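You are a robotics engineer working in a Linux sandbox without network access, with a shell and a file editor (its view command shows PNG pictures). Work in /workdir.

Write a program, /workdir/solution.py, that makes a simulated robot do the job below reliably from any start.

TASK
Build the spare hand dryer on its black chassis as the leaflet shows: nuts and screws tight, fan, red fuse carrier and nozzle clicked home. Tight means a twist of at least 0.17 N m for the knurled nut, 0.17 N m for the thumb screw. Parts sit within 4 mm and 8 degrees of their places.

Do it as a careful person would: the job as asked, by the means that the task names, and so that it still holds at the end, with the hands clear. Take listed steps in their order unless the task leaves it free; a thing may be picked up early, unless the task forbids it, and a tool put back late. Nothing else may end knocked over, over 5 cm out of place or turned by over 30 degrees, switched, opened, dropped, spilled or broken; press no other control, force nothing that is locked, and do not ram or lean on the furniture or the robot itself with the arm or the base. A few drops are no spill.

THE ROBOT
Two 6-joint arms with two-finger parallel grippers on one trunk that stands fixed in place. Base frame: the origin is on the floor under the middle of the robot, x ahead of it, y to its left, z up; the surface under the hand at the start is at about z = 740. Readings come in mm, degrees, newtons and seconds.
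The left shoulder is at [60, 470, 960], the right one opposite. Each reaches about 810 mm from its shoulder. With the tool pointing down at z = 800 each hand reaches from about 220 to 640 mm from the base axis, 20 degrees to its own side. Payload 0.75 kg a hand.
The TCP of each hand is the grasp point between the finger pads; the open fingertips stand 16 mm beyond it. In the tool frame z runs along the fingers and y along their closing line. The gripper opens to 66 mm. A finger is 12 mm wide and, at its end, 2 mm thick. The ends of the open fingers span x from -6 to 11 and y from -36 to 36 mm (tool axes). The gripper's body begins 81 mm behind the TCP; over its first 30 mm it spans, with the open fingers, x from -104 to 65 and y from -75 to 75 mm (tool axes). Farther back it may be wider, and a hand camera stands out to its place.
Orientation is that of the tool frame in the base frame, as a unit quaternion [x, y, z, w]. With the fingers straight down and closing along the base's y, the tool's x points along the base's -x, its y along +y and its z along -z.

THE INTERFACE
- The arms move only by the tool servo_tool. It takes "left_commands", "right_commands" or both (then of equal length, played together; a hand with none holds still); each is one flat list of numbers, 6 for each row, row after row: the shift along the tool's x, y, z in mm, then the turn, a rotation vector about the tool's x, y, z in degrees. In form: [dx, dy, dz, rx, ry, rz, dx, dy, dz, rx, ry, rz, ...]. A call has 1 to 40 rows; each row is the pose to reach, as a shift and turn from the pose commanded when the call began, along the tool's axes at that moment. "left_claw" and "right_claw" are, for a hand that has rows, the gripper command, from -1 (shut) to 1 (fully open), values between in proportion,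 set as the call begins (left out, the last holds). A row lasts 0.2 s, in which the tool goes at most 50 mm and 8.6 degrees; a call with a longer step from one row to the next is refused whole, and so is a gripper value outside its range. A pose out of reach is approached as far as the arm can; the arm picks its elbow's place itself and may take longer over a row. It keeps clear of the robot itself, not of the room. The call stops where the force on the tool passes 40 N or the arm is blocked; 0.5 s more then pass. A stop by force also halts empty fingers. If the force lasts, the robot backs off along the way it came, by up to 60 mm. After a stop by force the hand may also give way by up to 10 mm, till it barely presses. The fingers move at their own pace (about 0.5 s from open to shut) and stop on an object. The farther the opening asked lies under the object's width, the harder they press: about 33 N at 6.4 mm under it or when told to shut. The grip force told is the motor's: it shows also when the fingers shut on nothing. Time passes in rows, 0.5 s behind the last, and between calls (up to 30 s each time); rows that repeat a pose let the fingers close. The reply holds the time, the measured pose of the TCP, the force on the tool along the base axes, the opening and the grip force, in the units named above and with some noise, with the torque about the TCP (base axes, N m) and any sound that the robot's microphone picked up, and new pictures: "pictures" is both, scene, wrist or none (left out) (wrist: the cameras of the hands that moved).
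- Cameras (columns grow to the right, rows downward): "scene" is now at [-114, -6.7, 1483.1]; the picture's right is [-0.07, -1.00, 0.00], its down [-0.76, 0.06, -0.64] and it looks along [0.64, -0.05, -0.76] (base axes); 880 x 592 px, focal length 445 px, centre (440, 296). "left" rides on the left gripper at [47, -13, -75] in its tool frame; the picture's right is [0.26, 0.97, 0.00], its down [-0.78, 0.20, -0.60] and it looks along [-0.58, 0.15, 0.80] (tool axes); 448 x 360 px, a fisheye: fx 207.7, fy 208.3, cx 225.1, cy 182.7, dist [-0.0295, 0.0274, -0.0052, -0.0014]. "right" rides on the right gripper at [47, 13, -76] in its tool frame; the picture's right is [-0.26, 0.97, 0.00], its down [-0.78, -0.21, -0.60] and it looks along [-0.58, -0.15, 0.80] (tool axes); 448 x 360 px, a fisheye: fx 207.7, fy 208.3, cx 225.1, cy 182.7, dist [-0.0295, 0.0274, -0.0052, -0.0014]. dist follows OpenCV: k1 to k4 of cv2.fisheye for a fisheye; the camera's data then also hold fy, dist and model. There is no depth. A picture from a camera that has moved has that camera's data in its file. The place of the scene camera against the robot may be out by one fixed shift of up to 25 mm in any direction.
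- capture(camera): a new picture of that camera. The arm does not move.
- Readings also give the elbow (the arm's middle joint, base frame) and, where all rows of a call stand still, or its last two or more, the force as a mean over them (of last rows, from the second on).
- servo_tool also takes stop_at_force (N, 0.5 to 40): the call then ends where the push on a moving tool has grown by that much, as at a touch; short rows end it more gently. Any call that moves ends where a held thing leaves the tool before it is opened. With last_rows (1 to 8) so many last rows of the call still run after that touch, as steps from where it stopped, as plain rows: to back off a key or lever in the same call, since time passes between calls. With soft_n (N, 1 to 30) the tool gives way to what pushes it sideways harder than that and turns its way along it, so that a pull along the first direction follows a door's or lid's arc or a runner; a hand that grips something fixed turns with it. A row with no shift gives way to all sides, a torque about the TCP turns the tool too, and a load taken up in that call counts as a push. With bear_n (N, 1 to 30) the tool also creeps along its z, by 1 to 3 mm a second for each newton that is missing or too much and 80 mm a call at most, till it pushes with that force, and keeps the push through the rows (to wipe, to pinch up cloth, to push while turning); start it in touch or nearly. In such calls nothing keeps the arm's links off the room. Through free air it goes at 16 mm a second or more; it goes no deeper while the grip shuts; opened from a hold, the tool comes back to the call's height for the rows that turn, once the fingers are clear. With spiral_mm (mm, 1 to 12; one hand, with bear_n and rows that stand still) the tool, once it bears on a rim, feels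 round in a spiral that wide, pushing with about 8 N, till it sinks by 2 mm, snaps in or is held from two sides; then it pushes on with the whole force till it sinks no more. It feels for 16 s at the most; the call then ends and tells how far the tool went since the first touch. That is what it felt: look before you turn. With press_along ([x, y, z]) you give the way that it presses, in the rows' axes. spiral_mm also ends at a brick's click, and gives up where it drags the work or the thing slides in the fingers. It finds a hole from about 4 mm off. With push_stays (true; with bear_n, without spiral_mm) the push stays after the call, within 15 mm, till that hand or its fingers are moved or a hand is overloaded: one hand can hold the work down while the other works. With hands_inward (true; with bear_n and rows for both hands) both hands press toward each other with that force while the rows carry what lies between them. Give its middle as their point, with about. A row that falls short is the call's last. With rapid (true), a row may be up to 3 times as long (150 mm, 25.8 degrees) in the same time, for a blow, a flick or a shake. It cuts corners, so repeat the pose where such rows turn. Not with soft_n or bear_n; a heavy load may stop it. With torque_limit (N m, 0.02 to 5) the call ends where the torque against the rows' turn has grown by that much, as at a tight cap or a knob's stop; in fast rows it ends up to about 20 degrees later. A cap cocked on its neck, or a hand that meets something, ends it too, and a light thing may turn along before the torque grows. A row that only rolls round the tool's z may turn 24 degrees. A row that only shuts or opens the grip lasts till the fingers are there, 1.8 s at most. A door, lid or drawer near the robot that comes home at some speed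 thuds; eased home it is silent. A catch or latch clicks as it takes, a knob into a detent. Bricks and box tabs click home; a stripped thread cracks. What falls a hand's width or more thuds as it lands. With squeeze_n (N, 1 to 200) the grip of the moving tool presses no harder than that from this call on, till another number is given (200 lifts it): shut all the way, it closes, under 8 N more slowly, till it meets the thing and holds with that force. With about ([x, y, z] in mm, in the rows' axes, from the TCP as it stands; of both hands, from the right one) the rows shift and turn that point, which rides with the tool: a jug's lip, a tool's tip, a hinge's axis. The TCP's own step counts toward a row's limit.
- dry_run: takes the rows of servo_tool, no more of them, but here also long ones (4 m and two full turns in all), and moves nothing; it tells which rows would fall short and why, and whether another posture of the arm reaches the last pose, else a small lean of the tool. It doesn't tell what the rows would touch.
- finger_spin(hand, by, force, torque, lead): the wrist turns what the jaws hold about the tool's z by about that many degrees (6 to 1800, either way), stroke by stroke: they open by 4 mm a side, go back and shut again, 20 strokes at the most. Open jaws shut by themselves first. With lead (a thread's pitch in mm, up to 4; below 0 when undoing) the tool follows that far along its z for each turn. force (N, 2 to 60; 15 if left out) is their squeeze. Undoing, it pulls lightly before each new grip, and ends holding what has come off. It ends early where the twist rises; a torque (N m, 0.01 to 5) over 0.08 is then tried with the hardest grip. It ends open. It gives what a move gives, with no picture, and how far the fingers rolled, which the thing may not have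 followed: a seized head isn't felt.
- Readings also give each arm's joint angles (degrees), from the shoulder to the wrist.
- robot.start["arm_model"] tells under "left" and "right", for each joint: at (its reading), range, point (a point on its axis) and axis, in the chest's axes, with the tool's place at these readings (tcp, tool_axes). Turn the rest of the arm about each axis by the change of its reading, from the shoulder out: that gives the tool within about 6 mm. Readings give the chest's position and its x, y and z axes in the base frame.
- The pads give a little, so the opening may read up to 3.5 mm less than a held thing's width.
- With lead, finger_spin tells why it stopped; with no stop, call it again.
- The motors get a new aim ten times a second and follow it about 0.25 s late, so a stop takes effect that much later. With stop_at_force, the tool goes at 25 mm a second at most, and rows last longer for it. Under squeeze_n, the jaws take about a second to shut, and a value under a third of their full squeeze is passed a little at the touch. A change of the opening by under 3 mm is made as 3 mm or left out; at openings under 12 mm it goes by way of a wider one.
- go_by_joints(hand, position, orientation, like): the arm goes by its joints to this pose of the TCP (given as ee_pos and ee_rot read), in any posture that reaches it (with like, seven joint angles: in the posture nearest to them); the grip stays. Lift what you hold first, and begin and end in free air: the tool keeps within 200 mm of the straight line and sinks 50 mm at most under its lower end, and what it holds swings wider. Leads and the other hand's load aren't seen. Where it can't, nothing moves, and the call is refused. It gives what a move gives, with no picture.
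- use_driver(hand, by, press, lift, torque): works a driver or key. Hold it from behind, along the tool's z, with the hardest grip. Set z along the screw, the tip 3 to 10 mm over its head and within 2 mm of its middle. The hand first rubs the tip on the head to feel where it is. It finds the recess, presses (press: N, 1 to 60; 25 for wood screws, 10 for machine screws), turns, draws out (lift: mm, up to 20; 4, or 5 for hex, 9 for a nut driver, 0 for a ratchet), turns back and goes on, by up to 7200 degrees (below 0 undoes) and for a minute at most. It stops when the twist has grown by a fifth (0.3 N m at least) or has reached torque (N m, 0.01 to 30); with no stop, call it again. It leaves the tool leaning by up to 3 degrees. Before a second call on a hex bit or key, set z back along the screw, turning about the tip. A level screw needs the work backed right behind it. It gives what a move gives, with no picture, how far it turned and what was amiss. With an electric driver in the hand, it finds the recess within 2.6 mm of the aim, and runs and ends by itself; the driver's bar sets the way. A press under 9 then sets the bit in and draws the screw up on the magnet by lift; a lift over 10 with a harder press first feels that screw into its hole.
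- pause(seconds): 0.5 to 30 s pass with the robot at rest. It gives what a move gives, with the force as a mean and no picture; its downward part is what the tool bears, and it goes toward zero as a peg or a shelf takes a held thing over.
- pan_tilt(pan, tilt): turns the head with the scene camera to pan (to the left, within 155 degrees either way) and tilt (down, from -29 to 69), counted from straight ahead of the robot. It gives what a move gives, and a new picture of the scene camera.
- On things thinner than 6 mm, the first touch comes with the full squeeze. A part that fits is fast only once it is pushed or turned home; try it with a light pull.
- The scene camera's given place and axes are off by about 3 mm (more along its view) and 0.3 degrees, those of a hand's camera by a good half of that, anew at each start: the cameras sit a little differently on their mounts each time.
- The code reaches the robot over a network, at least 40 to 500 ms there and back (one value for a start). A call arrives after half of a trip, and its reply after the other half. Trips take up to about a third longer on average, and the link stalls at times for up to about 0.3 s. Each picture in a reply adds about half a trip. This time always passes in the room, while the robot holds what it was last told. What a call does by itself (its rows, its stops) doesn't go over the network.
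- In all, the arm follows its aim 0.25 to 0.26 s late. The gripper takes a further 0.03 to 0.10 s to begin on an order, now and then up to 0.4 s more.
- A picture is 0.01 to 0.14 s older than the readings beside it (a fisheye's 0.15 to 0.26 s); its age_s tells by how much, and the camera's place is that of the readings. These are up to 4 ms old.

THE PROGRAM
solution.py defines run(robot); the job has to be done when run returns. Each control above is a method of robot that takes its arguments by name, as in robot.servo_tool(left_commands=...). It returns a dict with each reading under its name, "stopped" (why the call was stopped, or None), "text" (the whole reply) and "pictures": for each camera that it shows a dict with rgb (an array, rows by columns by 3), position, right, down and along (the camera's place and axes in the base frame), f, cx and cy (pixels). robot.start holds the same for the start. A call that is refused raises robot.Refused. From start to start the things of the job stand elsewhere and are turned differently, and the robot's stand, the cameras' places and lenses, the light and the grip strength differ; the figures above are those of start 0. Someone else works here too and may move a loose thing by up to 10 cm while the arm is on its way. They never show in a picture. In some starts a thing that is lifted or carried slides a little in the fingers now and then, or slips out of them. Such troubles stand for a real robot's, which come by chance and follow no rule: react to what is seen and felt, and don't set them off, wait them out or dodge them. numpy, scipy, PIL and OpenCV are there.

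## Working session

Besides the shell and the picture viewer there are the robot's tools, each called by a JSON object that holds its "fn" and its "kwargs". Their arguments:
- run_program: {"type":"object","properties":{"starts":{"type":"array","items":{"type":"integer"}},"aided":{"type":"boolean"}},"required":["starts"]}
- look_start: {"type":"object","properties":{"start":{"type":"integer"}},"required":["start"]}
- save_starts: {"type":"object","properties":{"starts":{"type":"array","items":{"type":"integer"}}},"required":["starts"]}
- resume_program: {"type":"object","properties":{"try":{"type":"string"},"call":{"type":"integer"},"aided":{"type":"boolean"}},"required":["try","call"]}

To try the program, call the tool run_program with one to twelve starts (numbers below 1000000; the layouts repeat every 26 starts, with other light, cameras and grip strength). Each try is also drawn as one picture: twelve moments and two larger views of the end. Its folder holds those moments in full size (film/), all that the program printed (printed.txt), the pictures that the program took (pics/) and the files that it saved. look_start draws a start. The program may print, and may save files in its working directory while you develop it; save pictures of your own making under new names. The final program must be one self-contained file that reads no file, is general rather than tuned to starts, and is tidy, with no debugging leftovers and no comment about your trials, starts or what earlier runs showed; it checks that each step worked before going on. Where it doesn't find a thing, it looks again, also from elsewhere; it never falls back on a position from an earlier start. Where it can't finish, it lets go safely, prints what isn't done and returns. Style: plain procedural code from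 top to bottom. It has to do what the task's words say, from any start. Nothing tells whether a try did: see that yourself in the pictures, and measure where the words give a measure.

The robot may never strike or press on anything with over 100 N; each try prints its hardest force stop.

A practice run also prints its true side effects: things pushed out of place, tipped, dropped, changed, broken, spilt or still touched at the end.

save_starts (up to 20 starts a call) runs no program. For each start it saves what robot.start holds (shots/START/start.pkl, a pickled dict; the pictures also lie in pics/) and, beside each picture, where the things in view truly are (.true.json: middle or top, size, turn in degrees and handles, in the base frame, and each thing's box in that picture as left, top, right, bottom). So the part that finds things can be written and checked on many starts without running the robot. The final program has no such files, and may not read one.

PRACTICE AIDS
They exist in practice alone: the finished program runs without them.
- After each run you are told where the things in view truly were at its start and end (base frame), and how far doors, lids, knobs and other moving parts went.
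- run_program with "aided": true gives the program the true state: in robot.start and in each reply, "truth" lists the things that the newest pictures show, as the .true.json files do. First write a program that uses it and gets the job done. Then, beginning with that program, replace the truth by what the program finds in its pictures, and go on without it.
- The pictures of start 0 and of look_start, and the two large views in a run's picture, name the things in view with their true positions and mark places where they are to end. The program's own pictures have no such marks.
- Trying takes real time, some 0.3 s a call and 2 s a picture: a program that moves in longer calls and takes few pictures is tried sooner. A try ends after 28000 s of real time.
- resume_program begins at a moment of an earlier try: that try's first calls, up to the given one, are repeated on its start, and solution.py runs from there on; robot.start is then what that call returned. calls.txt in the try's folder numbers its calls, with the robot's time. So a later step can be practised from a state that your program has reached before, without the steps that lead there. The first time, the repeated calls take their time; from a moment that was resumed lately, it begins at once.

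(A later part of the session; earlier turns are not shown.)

```bash
cd /workdir; ls; python3 -c "
import json, collections
allt=collections.defaultdict(list)
for s in list(range(28))+[52]:
  th=json.load(open(f'shots/{s}/pics/000_scene.true.json'))['things']
  for t in th: allt[t['name']].append((s,t))
for n,l in allt.items():
  print('==',n,len(l))
  print('; '.join(f\"{s}:{[int(x) for x in t['centre']]} y{int(t['yaw'])} t{t['tilt']}\" for s,t in l))
"

```

```text
pics
runs
shots
start0
== motor 29
0:[508, 186, 774] y-6 t0; 1:[550, 162, 774] y-87 t0; 2:[628, 315, 774] y-173 t0; 3:[617, 384, 771] y92 t20; 4:[644, 375, 774] y94 t0; 5:[623, 392, 774] y142 t0; 6:[388, 265, 774] y-1 t0; 7:[628, 285, 774] y-47 t0; 8:[450, 9, 774] y-111 t0; 9:[555, 228, 774] y-72 t0; 10:[566, 314, 774] y31 t0; 11:[645, 303, 774] y-50 t0; 12:[652, 394, 774] y-23 t0; 13:[615, 314, 774] y-3 t0; 14:[607, 206, 774] y-50 t0; 15:[630, 237, 774] y39 t0; 16:[492, 127, 774] y-40 t0; 17:[600, 212, 774] y-87 t0; 18:[516, 336, 774] y107 t0; 19:[673, 311, 774] y168 t0; 20:[595, 161, 774] y-153 t0; 21:[610, 282, 774] y96 t0; 22:[545, 235, 774] y65 t0; 23:[647, 228, 774] y124 t0; 24:[326, 179, 774] y-84 t0; 25:[562, 358, 774] y105 t0; 26:[508, 186, 774] y-6 t0; 27:[550, 162, 774] y-87 t0; 52:[508, 186, 774] y-6 t0
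== dryer cover 29
0:[547, -397, 802] y-13 t0; 1:[489, -404, 802] y101 t0; 2:[530, -215, 802] y-90 t0; 3:[480, -215, 802] y-90 t0; 4:[547, -279, 802] y86 t0; 5:[530, -215, 802] y-90 t0; 6:[473, -406, 802] y81 t0; 7:[530, -265, 802] y-90 t0; 8:[533, -453, 802] y-83 t0; 9:[483, -431, 802] y-163 t0; 10:[480, -251, 802] y166 t0; 11:[526, -284, 802] y153 t0; 12:[525, -264, 802] y-1 t0; 13:[534, -358, 802] y164 t0; 14:[502, -491, 802] y0 t0; 15:[530, -315, 802] y-90 t0; 16:[456, -442, 802] y7 t0; 17:[524, -297, 802] y-2 t0; 18:[480, -265, 802] y-90 t0; 19:[562, -198, 802] y-8 t0; 20:[530, -483, 802] y19 t0; 21:[537, -345, 802] y171 t0; 22:[480, -365, 802] y-90 t0; 23:[537, -392, 802] y103 t0; 24:[530, -215, 802] y-90 t0; 25:[461, -306, 802] y-87 t0; 26:[547, -397, 802] y-13 t0; 27:[489, -404, 802] y101 t0; 52:[547, -397, 802] y-13 t0
== heater cassette 29
0:[395, 118, 777] y-90 t0; 1:[298, -14, 777] y28 t0; 2:[510, 359, 777] y52 t0; 3:[454, 391, 777] y-67 t0; 4:[537, 249, 777] y-4 t0; 5:[605, 286, 777] y-161 t0; 6:[453, 142, 777] y-122 t0; 7:[497, 357, 777] y45 t0; 8:[348, -60, 777] y126 t0; 9:[464, 127, 777] y83 t0; 10:[346, 262, 777] y-116 t0; 11:[548, 272, 777] y86 t0; 12:[538, 298, 777] y-67 t0; 13:[487, 250, 777] y-33 t0; 14:[488, 17, 777] y-170 t0; 15:[322, 222, 777] y77 t0; 16:[465, 312, 750] y-3 t90; 17:[529, 304, 777] y46 t0; 18:[431, 246, 777] y119 t0; 19:[556, 409, 777] y-165 t0; 20:[465, -19, 777] y170 t0; 21:[534, 129, 777] y-94 t0; 22:[372, 248, 777] y53 t0; 23:[542, 311, 777] y-92 t0; 24:[564, 364, 777] y-161 t0; 25:[412, 238, 777] y-9 t0; 26:[395, 118, 777] y-90 t0; 27:[298, -14, 777] y28 t0; 52:[395, 118, 777] y-90 t0
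== sensor board 29
0:[463, 356, 746] y15 t94; 1:[448, 95, 776] y-84 t0; 2:[348, 74, 776] y112 t0; 3:[515, 292, 776] y151 t0; 4:[356, 325, 776] y-45 t0; 5:[393, 361, 776] y-13 t0; 6:[287, 19, 776] y-158 t0; 7:[602, 148, 776] y-154 t0; 8:[514, 142, 776] y-33 t0; 9:[388, 298, 750] y49 t98; 10:[390, 177, 776] y28 t0; 11:[534, 136, 776] y114 t0; 12:[427, 198, 776] y-161 t0; 13:[335, 188, 776] y17 t0; 14:[362, -107, 776] y-97 t0; 15:[419, 202, 776] y147 t0; 16:[485, 28, 776] y-6 t0; 17:[323, 308, 776] y-114 t0; 18:[281, 73, 776] y90 t0; 19:[700, 206, 776] y-73 t0; 20:[351, 209, 776] y63 t0; 21:[323, -121, 776] y-161 t0; 22:[266, 212, 776] y76 t0; 23:[362, -13, 776] y-137 t0; 24:[462, 215, 776] y67 t0; 25:[318, 342, 776] y-118 t0; 26:[463, 356, 746] y15 t94; 27:[448, 95, 776] y-84 t0; 52:[463, 356, 746] y15 t94
== air filter 29
0:[317, 250, 777] y-29 t0; 1:[371, 176, 777] y-85 t0; 2:[316, 414, 777] y-19 t0; 3:[423, 278, 777] y-78 t0; 4:[387, 216, 777] y31 t0; 5:[468, 305, 777] y155 t0; 6:[388, 179, 777] y-146 t0; 7:[340, 272, 777] y126 t0; 8:[450, 194, 777] y163 t0; 9:[290, 218, 777] y110 t0; 10:[446, 463, 748] y47 t90; 11:[403, 179, 777] y15 t0; 12:[383, 305, 777] y-109 t0; 13:[648, 207, 777] y-156 t0; 14:[395, -24, 777] y78 t0; 15:[442, 80, 777] y49 t0; 16:[270, 23, 777] y-4 t0; 17:[387, 309, 777] y76 t0; 18:[481, 164, 777] y74 t0; 19:[544, 348, 777] y55 t0; 20:[485, 116, 777] y-2 t0; 21:[316, 158, 777] y72 t0; 22:[342, 154, 777] y170 t0; 23:[478, 69, 777] y-70 t0; 24:[326, 296, 777] y-19 t0; 25:[412, 330, 777] y-39 t0; 26:[317, 250, 777] y-28 t0; 27:[371, 176, 777] y-85 t0; 52:[317, 250, 777] y-29 t0
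== capacitor 29
0:[500, 246, 775] y-152 t0; 1:[286, 99, 775] y154 t0; 2:[647, 97, 775] y-180 t0; 3:[523, 368, 775] y107 t0; 4:[358, 463, 752] y178 t90; 5:[353, 128, 775] y-6 t0; 6:[352, 20, 775] y-150 t0; 7:[320, 77, 775] y-4 t0; 8:[365, 247, 752] y-179 t90; 9:[268, 21, 775] y107 t0; 10:[309, 375, 775] y-2 t0; 11:[340, 94, 775] y-138 t0; 12:[326, 178, 775] y-161 t0; 13:[316, 90, 775] y-130 t0; 14:[338, 107, 775] y42 t0; 15:[510, 45, 775] y110 t0; 16:[588, 232, 775] y15 t0; 17:[455, 360, 752] y3 t90; 18:[352, 361, 775] y-170 t0; 19:[448, 240, 775] y106 t0; 20:[497, 32, 775] y88 t0; 21:[374, 313, 775] y-161 t0; 22:[305, -52, 775] y144 t0; 23:[561, 213, 775] y112 t0; 24:[430, 382, 775] y149 t0; 25:[351, 282, 775] y-78 t0; 26:[500, 246, 775] y-152 t0; 27:[286, 99, 775] y154 t0; 52:[500, 246, 775] y-152 t0
== motor mount 57
0:[328, -167, 755] y-133 t0; 0:[337, 8, 755] y116 t0; 1:[460, -260, 755] y132 t0; 1:[473, -4, 755] y-159 t0; 2:[376, 399, 755] y15 t0; 2:[608, 147, 755] y-100 t0; 3:[253, -65, 750] y-91 t90; 3:[531, 236, 755] y-95 t0; 4:[441, -85, 755] y171 t0; 4:[635, 198, 755] y107 t0; 5:[664, 160, 751] y-26 t35; 5:[357, 83, 755] y168 t0; 6:[326, -184, 755] y40 t0; 6:[296, -56, 755] y-152 t0; 7:[344, 334, 755] y-59 t0; 7:[358, -66, 755] y-15 t0; 8:[306, 149, 750] y-106 t35; 8:[329, -259, 755] y163 t0; 9:[388, 105, 755] y-164 t0; 9:[534, 123, 755] y73 t0; 10:[416, 229, 755] y134 t0; 10:[354, 385, 755] y-147 t0; 11:[316, 190, 755] y174 t0; 11:[596, 210, 755] y-168 t0; 12:[407, 408, 755] y36 t0; 12:[438, 243, 755] y4 t0; 13:[486, -190, 755] y-64 t0; 13:[398, 125, 755] y89 t0; 14:[473, 231, 750] y-179 t90; 14:[306, 230, 746] y-110 t0; 15:[630, 137, 755] y50 t0; 15:[491, 328, 751] y-71 t37; 16:[295, 242, 755] y-40 t0; 16:[566, 38, 755] y-17 t0; 17:[488, 162, 755] y106 t0; 17:[303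, -45, 750] y90 t90; 18:[426, -129, 755] y97 t0; 18:[277, 131, 755] y10 t0; 19:[539, 249, 755] y-82 t0; 19:[407, 68, 755] y170 t0; 20:[361, 98, 755] y141 t0; 21:[531, 205, 755] y-106 t0; 21:[327, 330, 750] y-44 t31; 22:[597, 90, 755] y-93 t0; 22:[363, 33, 755] y-2 t0; 23:[373, 277, 755] y-107 t0; 23:[403, 136, 755] y-15 t0; 24:[539, -90, 755] y-111 t0; 24:[393, 204, 755] y1 t0; 25:[255, 155, 750] y-90 t90; 25:[550, 163, 755] y36 t0; 26:[328, -167, 755] y-133 t0; 26:[337, 8, 755] y116 t0; 27:[460, -260, 755] y132 t0; 27:[473, -4, 755] y-159 t0; 52:[328, -167, 755] y-133 t0; 52:[337, 8, 755] y116 t0
== fan wheel 29
0:[575, 94, 758] y167 t0; 1:[365, 122, 758] y-180 t0; 2:[511, 248, 758] y7 t0; 3:[475, 173, 758] y0 t0; 4:[519, 426, 757] y141 t17; 5:[444, 208, 758] y-25 t0; 6:[572, 36, 758] y5 t0; 7:[310, 12, 757] y-1 t17; 8:[623, 108, 758] y165 t0; 9:[534, 31, 758] y73 t0; 10:[550, 182, 758] y90 t0; 11:[600, 132, 758] y90 t0; 12:[600, 182, 758] y90 t0; 13:[627, 81, 758] y-35 t0; 14:[600, -18, 758] y90 t0; 15:[637, 71, 758] y-60 t0; 16:[287, -132, 758] y-29 t0; 17:[600, 82, 758] y90 t0; 18:[283, -73, 758] y-46 t0; 19:[632, 194, 758] y-35 t0; 20:[622, 28, 758] y-154 t0; 21:[440, 177, 758] y-20 t0; 22:[550, 32, 758] y90 t0; 23:[465, 238, 758] y-91 t0; 24:[541, 182, 758] y-75 t0; 25:[283, 29, 758] y77 t0; 26:[575, 94, 758] y167 t0; 27:[365, 122, 758] y-180 t0; 52:[575, 94, 758] y167 t0
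== fuse carrier 29
0:[646, 109, 756] y141 t90; 1:[547, 265, 756] y124 t90; 2:[438, 244, 756] y84 t90; 3:[609, 80, 755] y-47 t73; 4:[431, 250, 756] y83 t90; 5:[309, 90, 754] y92 t59; 6:[571, 193, 756] y56 t90; 7:[480, 217, 756] y-93 t90; 8:[524, 1, 756] y84 t90; 9:[429, 39, 756] y141 t90; 10:[420, 417, 756] y43 t90; 11:[662, 186, 754] y-27 t80; 12:[362, -63, 756] y66 t90; 13:[539, 50, 756] y-85 t90; 14:[511, 224, 755] y153 t113; 15:[354, -78, 756] y116 t90; 16:[379, 84, 756] y29 t90; 17:[424, 238, 756] y123 t90; 18:[558, 114, 756] y80 t90; 19:[403, -88, 756] y107 t90; 20:[311, -202, 755] y53 t71; 21:[435, 301, 756] y-179 t90; 22:[463, 88, 756] y-136 t90; 23:[320, -77, 756] y-88 t90; 24:[564, 262, 756] y120 t90; 25:[598, 151, 756] y-98 t90; 26:[646, 109, 756] y141 t90; 27:[547, 265, 756] y124 t90; 52:[646, 109, 756] y141 t90
== nozzle 29
0:[360, -375, 762] y-90 t0; 1:[312, -450, 762] y-149 t0; 2:[364, -315, 762] y-17 t0; 3:[334, -305, 762] y88 t0; 4:[345, -296, 762] y87 t0; 5:[375, -290, 762] y89 t0; 6:[312, -465, 762] y-4 t0; 7:[364, -302, 762] y138 t0; 8:[366, -453, 762] y27 t0; 9:[292, -390, 762] y-89 t0; 10:[294, -284, 762] y-83 t0; 11:[349, -293, 762] y-171 t0; 12:[369, -296, 762] y-37 t0; 13:[365, -411, 762] y72 t0; 14:[362, -439, 762] y-9 t0; 15:[375, -378, 762] y164 t0; 16:[310, -425, 762] y-90 t0; 17:[360, -375, 762] y-90 t0; 18:[294, -306, 762] y-159 t0; 19:[410, -275, 762] y-90 t0; 20:[356, -499, 762] y-178 t0; 21:[380, -416, 762] y-72 t0; 22:[307, -437, 762] y145 t0; 23:[360, -375, 762] y-90 t0; 24:[353, -318, 762] y155 t0; 25:[298, -259, 762] y152 t0; 26:[360, -375, 762] y-90 t0; 27:[312, -450, 762] y-149 t0; 52:[360, -375, 762] y-90 t0
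== knurled nut 58
0:[627, 201, 756] y-52 t0; 0:[497, 47, 756] y-100 t0; 1:[466, 277, 753] y-42 t39; 1:[295, -96, 756] y97 t0; 2:[595, 411, 756] y-40 t0; 2:[306, 322, 752] y63 t32; 3:[250, 326, 751] y-86 t90; 3:[313, 412, 756] y170 t0; 4:[329, 232, 756] y104 t0; 4:[306, 59, 752] y163 t31; 5:[363, 19, 756] y147 t0; 5:[364, 415, 756] y132 t0; 6:[483, 26, 756] y-88 t0; 6:[537, 131, 756] y-169 t0; 7:[345, 136, 756] y-89 t0; 7:[394, 271, 756] y-92 t0; 8:[594, 235, 751] y-180 t90; 8:[410, 123, 756] y-135 t0; 9:[580, 95, 756] y-112 t0; 9:[289, 269, 756] y-25 t0; 10:[293, 36, 756] y-119 t0; 10:[266, 327, 756] y18 t0; 11:[527, 204, 756] y49 t0; 11:[493, 347, 756] y46 t0; 12:[481, 411, 756] y-54 t0; 12:[598, 313, 756] y112 t0; 13:[350, 234, 756] y12 t0; 13:[331, 296, 756] y-78 t0; 14:[339, 31, 756] y-14 t0; 14:[503, 119, 756] y-37 t0; 15:[435, 328, 752] y37 t33; 15:[320, -35, 756] y-10 t0; 16:[312, -59, 756] y-95 t0; 16:[385, 223, 756] y132 t0; 17:[536, 122, 756] y162 t0; 17:[516, 210, 756] y36 t0; 18:[395, 347, 756] y158 t0; 18:[322, 130, 756] y-32 t0; 19:[384, 244, 756] y135 t0; 19:[412, 396, 756] y-38 t0; 20:[418, 163, 756] y100 t0; 20:[415, 47, 756] y-96 t0; 21:[320, 33, 756] y-48 t0; 21:[553, 336, 751] y175 t90; 22:[270, 49, 756] y149 t0; 22:[386, 168, 756] y-133 t0; 23:[330, 297, 756] y-63 t0; 23:[454, 327, 753] y-8 t39; 24:[488, 276, 756] y-54 t0; 24:[341, 40, 756] y179 t0; 25:[566, 220, 756] y103 t0; 25:[309, 173, 756] y-88 t0; 26:[627, 201, 756] y-52 t0; 26:[497, 47, 756] y-100 t0; 27:[466, 277, 753] y-42 t39; 27:[295, -96, 756] y97 t0; 52:[627, 201, 756] y-52 t0; 52:[497, 47, 756] y-100 t0
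== thumb screw 58
0:[348, -59, 760] y-27 t0; 0:[360, -283, 764] y90 t0; 1:[300, -241, 761] y1 t90; 1:[313, -369, 761] y-3 t90; 2:[326, -107, 761] y-101 t90; 2:[394, -181, 761] y92 t90; 3:[279, 171, 760] y-176 t0; 3:[312, -242, 760] y-129 t0; 4:[392, -35, 760] y89 t0; 4:[369, -219, 761] y-180 t90; 5:[336, -344, 760] y-91 t0; 5:[360, -183, 764] y90 t0; 6:[285, -124, 760] y115 t0; 6:[289, -369, 761] y-32 t90; 7:[393, -162, 760] y-65 t0; 7:[360, -233, 764] y90 t0; 8:[513, -286, 760] y144 t0; 8:[360, -383, 764] y90 t0; 9:[319, -209, 760] y107 t0; 9:[310, -333, 764] y90 t0; 10:[268, -142, 760] y149 t0; 10:[320, -219, 761] y-1 t90; 11:[319, -76, 760] y-113 t0; 11:[360, -233, 764] y90 t0; 12:[305, -168, 751] y64 t0; 12:[358, -220, 760] y22 t0; 13:[345, -13, 760] y65 t0; 13:[388, -344, 760] y-6 t0; 14:[362, -206, 760] y14 t0; 14:[360, -383, 764] y90 t0; 15:[307, 30, 751] y-53 t0; 15:[360, -283, 764] y90 t0; 16:[327, -209, 760] y-77 t0; 16:[310, -333, 764] y90 t0; 17:[322, -251, 760] y108 t0; 17:[393, -288, 760] y177 t0; 18:[337, -146, 761] y-40 t90; 18:[345, -233, 760] y-177 t0; 19:[357, 197, 751] y-58 t0; 19:[410, -183, 764] y90 t0; 20:[355, -11, 760] y165 t0; 20:[360, -383, 764] y90 t0; 21:[506, -196, 760] y-170 t0; 21:[393, -331, 760] y15 t0; 22:[293, -241, 761] y-173 t90; 22:[310, -333, 764] y90 t0; 23:[369, -431, 760] y-91 t0; 23:[395, -296, 761] y-89 t90; 24:[328, -54, 760] y116 t0; 24:[390, -202, 760] y155 t0; 25:[294, -334, 760] y169 t0; 25:[310, -183, 764] y90 t0; 26:[348, -59, 760] y-27 t0; 26:[360, -283, 764] y90 t0; 27:[300, -241, 761] y1 t90; 27:[313, -369, 761] y-3 t90; 52:[348, -59, 760] y-27 t0; 52:[360, -283, 764] y90 t0
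== grey work board 29
0:[485, -70, 751] y-90 t0; 1:[435, -120, 751] y-90 t0; 2:[485, 30, 751] y-90 t0; 3:[435, 30, 751] y-90 t0; 4:[485, 30, 751] y-90 t0; 5:[485, 30, 751] y-90 t0; 6:[435, -120, 751] y-90 t0; 7:[485, -20, 751] y-90 t0; 8:[485, -170, 751] y-90 t0; 9:[435, -120, 751] y-90 t0; 10:[435, 30, 751] y-90 t0; 11:[485, -20, 751] y-90 t0; 12:[485, 30, 751] y-90 t0; 13:[485, -70, 751] y-90 t0; 14:[485, -170, 751] y-90 t0; 15:[485, -70, 751] y-90 t0; 16:[435, -120, 751] y-90 t0; 17:[485, -70, 751] y-90 t0; 18:[435, -20, 751] y-90 t0; 19:[535, 30, 751] y-90 t0; 20:[485, -170, 751] y-90 t0; 21:[485, -70, 751] y-90 t0; 22:[435, -120, 751] y-90 t0; 23:[485, -70, 751] y-90 t0; 24:[485, 30, 751] y-90 t0; 25:[435, 30, 751] y-90 t0; 26:[485, -70, 751] y-90 t0; 27:[435, -120, 751] y-90 t0; 52:[485, -70, 751] y-90 t0
== dryer chassis 1
20:[520, -170, 795] y-90 t0
```

```bash
mkdir -p /workdir/dev; cd /workdir; cat > dev/base.py <<'EOF'
import numpy as np, cv2, pickle
from scipy.spatial.transform import Rotation as Rot
S = {}
def setup(robot):
    S['robot']=robot; S['r']=robot.start
def call(name, **kw):
    r=getattr(S['robot'],name)(**kw)
    if 'left_ee_pos' in r: S['r']=r
    return r
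def pose(h):
    r=S['r']; return np.array(r[h+'_ee_pos'],float), Rot.from_quat(r[h+'_ee_rot']).as_matrix()
def down(yaw=0, pitch=0):
    return (Rot.from_euler('z',yaw,degrees=True)*Rot.from_euler('y',-pitch,degrees=True)).as_matrix()@np.diag([-1.,1,-1])
def move(h,p,R,**kw):
    p0,R0=pose(h)
    d=R0.T@(np.array(p,float)-p0); w=Rot.from_matrix(R0.T@R).as_rotvec(degrees=True)
    n=int(max(1,np.ceil(np.linalg.norm(d)/35),np.ceil(np.linalg.norm(w)/8)))
    rows=[]
    for i in range(1,n+1): rows+=list(d*i/n)+list(w*i/n)
    r=call('servo_tool',**{h+'_commands':[float(x) for x in rows]},**kw)
    print(h,np.round(p),r[h+'_ee_pos'],r['stopped'])
    return r
EOF
cat dev/base.py > solution.py; cat >> solution.py <<'EOF'
def run(robot):
    setup(robot)
    move('left',[300,380,1050],down(0))
    move('right',[300,-380,1050],down(0))
    r=call('pan_tilt',pan=-4,tilt=45)
    print(r['text'])
    # leaflet close
    for y,z,x in [(-70,960,560),(-150,980,620),(-30,980,620),(-150,900,610),(-30,900,610)]:
        move('right',[x,y,z],down(0,25))
        r=call('capture',camera='right')
    print(r['text'], r.keys())
    for p in [(480,-70,900),(440,-70,860),(520,-70,870)]:
        move('right',p,down(0,0))
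        r=call('capture',camera='right')
    move('right',(480,-70,920),down(0,-25))
    r=call('capture',camera='right')
    move('right',(500,-380,960),down(0,-25))
    r=call('capture',camera='right')
    move('right',(380,-320,860),down(0,0))
    r=call('capture',camera='right')
    r=call('capture',camera='scene')
EOF
```

```text
(no output)
```

{"fn": "run_program", "kwargs": {"starts": [0], "aided": true}}

```text
start 0: the program ran to its end; ended at 32 s after 26 calls; force stops 0; side effects: none; picture: runs/004_start0/film.png
truly, at the start (base frame, mm): motor middle [508.0, 186.0, 774.0], turned -6.0 degrees; dryer cover middle [547.0, -397.0, 802.0], turned -13.0 degrees; heater cassette middle [395.0, 118.0, 777.0], turned -90.0 degrees; sensor board middle [463.0, 356.0, 746.0], turned 15.0 degrees; air filter middle [317.0, 250.0, 777.0], turned -29.0 degrees; capacitor middle [500.0, 246.0, 775.0], turned -152.0 degrees; motor mount middle [328.0, -167.0, 755.0], turned -133.0 degrees; motor mount middle [337.0, 8.0, 755.0], turned 116.0 degrees; fan wheel middle [575.0, 94.0, 758.0], turned 167.0 degrees; fuse carrier middle [646.0, 109.0, 756.0], turned 141.0 degrees; nozzle middle [360.0, -375.0, 762.0], turned -90.0 degrees; knurled nut middle [627.0, 201.0, 756.0], turned -52.0 degrees; thumb screw middle [348.0, -59.0, 760.0], turned -27.0 degrees; knurled nut middle [497.0, 47.0, 756.0], turned -100.0 degrees; thumb screw middle [360.0, -283.0, 764.0], turned 90.0 degrees; grey work board middle [485.0, -70.0, 751.0], turned -90.0 degrees
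truly, at the end (base frame, mm): motor middle [508.0, 186.0, 774.0], turned -6.0 degrees; dryer cover middle [547.0, -397.0, 802.0], turned -13.0 degrees; heater cassette middle [395.0, 118.0, 777.0], turned -90.0 degrees; sensor board middle [463.0, 356.0, 746.0], turned 15.0 degrees; air filter middle [317.0, 250.0, 777.0], turned -29.0 degrees; capacitor middle [500.0, 246.0, 775.0], turned -152.0 degrees; motor mount middle [328.0, -167.0, 755.0], turned -133.0 degrees; motor mount middle [337.0, 8.0, 755.0], turned 116.0 degrees; fan wheel middle [575.0, 94.0, 758.0], turned 167.0 degrees; fuse carrier middle [646.0, 109.0, 756.0], turned 141.0 degrees; nozzle middle [360.0, -375.0, 762.0], turned -90.0 degrees; knurled nut middle [627.0, 201.0, 756.0], turned -52.0 degrees; thumb screw middle [348.0, -59.0, 760.0], turned -27.0 degrees; knurled nut middle [497.0, 47.0, 756.0], turned -100.0 degrees; thumb screw middle [360.0, -283.0, 764.0], turned 90.0 degrees; grey work board middle [485.0, -70.0, 751.0], turned -90.0 degrees
left [ 300  380 1050] [302.1, 377.9, 1049.8] None
right [ 300 -380 1050] [300.1, -377.3, 1048.8] None
clock: 6.0
left_ee_pos: [300.9, 378.2, 1049.5]
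left_ee_rot: [-0.001, 1.0, -0.003, 0.0]
left_wrist_force: [6.4, -3.0, 1.9]
left_ft_torque: [0.06, -0.12, 0.09]
left_opening: 65.9
left_grip_force: 0.0
left_joint angles: [20.6, -19.1, 0.0, 111.8, 0.3, 87.3, 20.6]
left_elbow: [21.0, 484.8, 1263.1]
right_ee_pos: [299.6, -377.5, 1048.5]
right_ee_rot: [0.001, 1.0, 0.006, -0.003]
right_wrist_force: [5.9, 3.5, 4.3]
right_ft_torque: [-0.12, 0.08, -0.12]
right_opening: 65.9
right_grip_force: 0.0
right_joint angles: [20.5, -19.2, 0.0, 112.0, 0.8, 87.3, 20.5]
right_elbow: [20.1, -485.1, 1263.0]
chest position: [-0.1, 0.0, 959.9]
chest axes: [[1.0, 0.0, 0.0], [0.0, 1.0, 0.0], [0.0, 0.0, 1.0]]
head pan, tilt: [-4.0, 45.1]
right [560 -70 960] [560.4, -74.3, 960.8] None
right [ 620 -150  980] [609.9, -143.0, 966.6] None
right [620 -30 980] [609.6, -139.7, 967.0] None
right [ 610 -150  900] [610.6, -142.2, 891.6] None
right [610 -30 900] [612.6, -100.1, 915.3] None
taken dict_keys(['stopped', 'text', 'taken', 'truth', 'pictures'])
right [480 -70 900] [480.7, -71.2, 881.2] None
right [440 -70 860] [442.7, -69.3, 867.0] None
right [520 -70 870] [502.7, -70.2, 881.4] None
right [480 -70 920] [499.2, -71.8, 887.6] None
right [ 500 -380  960] [500.3, -380.7, 940.7] None
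right [ 380 -320  860] [382.6, -320.9, 864.5] None
```

```bash
cd /workdir; ls runs/004_start0 runs/004_start0/pics; cat runs/004_start0/calls.txt | cut -c1-200
```

```text
runs/004_start0:
calls.txt
film
film.png
pics
printed.txt
solution.py

runs/004_start0/pics:
000_left.json
000_left.png
000_right.json
000_right.png
000_scene.json
000_scene.png
003_scene.json
003_scene.png
005_right.json
005_right.png
008_right.json
008_right.png
010_right.json
010_right.png
012_right.json
012_right.png
015_right.json
015_right.png
017_right.json
017_right.png
019_right.json
019_right.png
022_right.json
022_right.png
024_right.json
024_right.png
027_right.json
027_right.png
029_right.json
029_right.png
030_scene.json
030_scene.png
1 1.9 s servo_tool
2 4.6 s servo_tool
3 6.0 s pan_tilt
4 9.5 s servo_tool
5 10.0 s capture
6 11.6 s servo_tool
7 12.0 s capture
8 13.2 s servo_tool
9 13.6 s capture
10 15.3 s servo_tool
11 15.7 s capture
12 17.2 s servo_tool
13 17.6 s capture
14 19.4 s servo_tool
15 19.8 s capture
16 21.2 s servo_tool
17 21.7 s capture
18 23.4 s servo_tool
19 23.8 s capture
20 25.1 s servo_tool
21 25.4 s capture
22 28.6 s servo_tool
23 29.0 s capture
24 31.1 s servo_tool
25 31.5 s capture
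26 32.0 s capture
```

View /workdir/runs/004_start0/film.png

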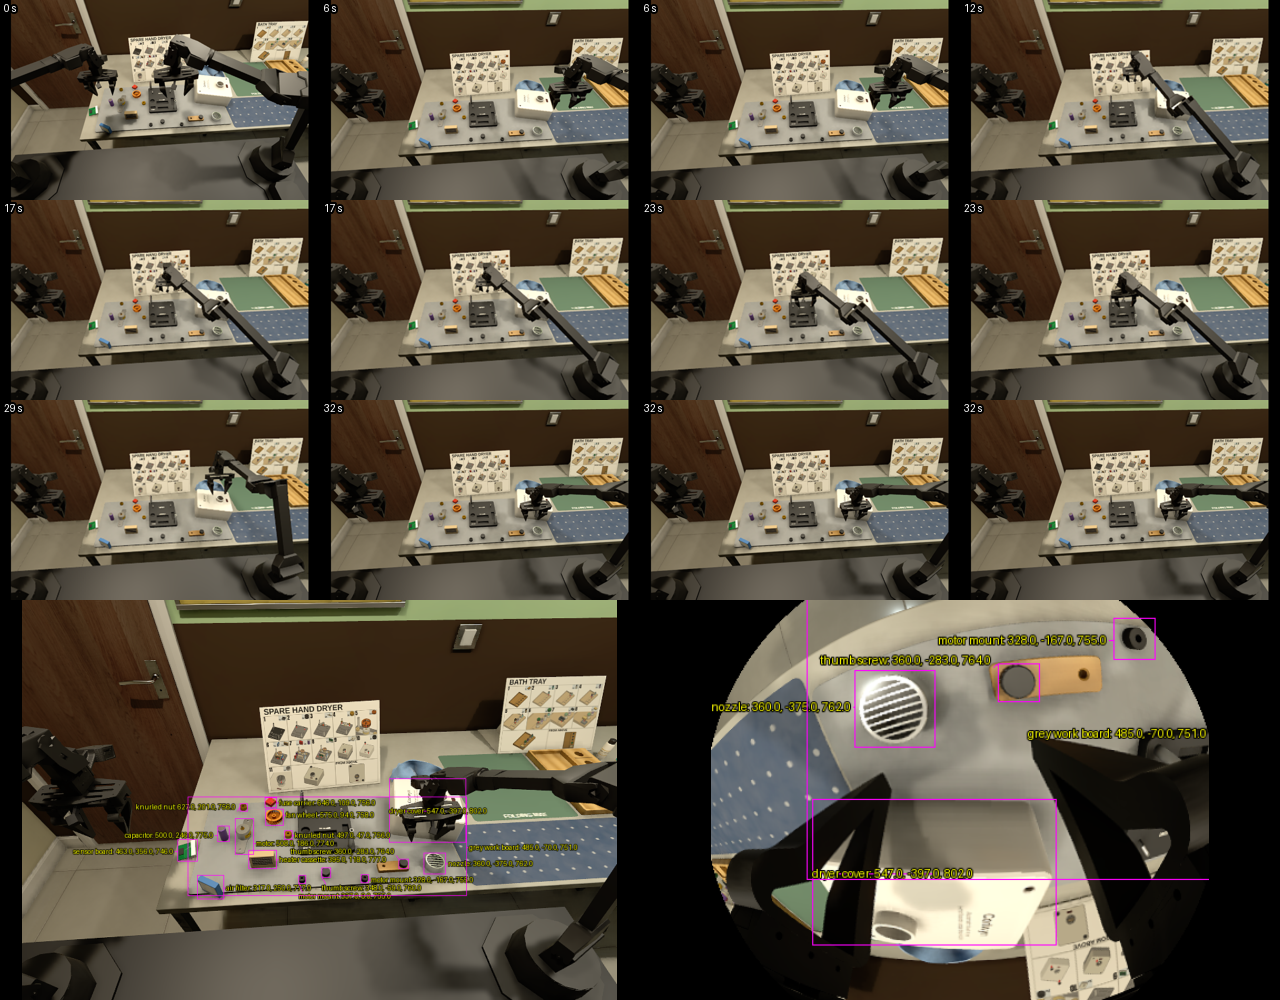

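```bash
cd /workdir; python3 -c "
import cv2, numpy as np
d='runs/004_start0/pics/'
ims=[cv2.resize(cv2.rotate(cv2.imread(d+f'{n:03d}_right.png'),cv2.ROTATE_180),None,fx=2,fy=2,interpolation=cv2.INTER_CUBIC) for n in (5,8,12,15)]
cv2.imwrite('pics/m.png',np.vstack([np.hstack(ims[:2]),np.hstack(ims[2:])]))
ims=[cv2.resize(cv2.rotate(cv2.imread(d+f'{n:03d}_right.png'),cv2.ROTATE_180),None,fx=2,fy=2,interpolation=cv2.INTER_CUBIC) for n in (17,19,24,27)]
cv2.imwrite('pics/m2.png',np.vstack([np.hstack(ims[:2]),np.hstack(ims[2:])]))
cv2.imwrite('pics/m3.png',cv2.resize(cv2.imread(d+'003_scene.png')[130:460,220:680],None,fx=3.5,fy=3.5,interpolation=cv2.INTER_CUBIC))
"
```

```text
(no output)
```

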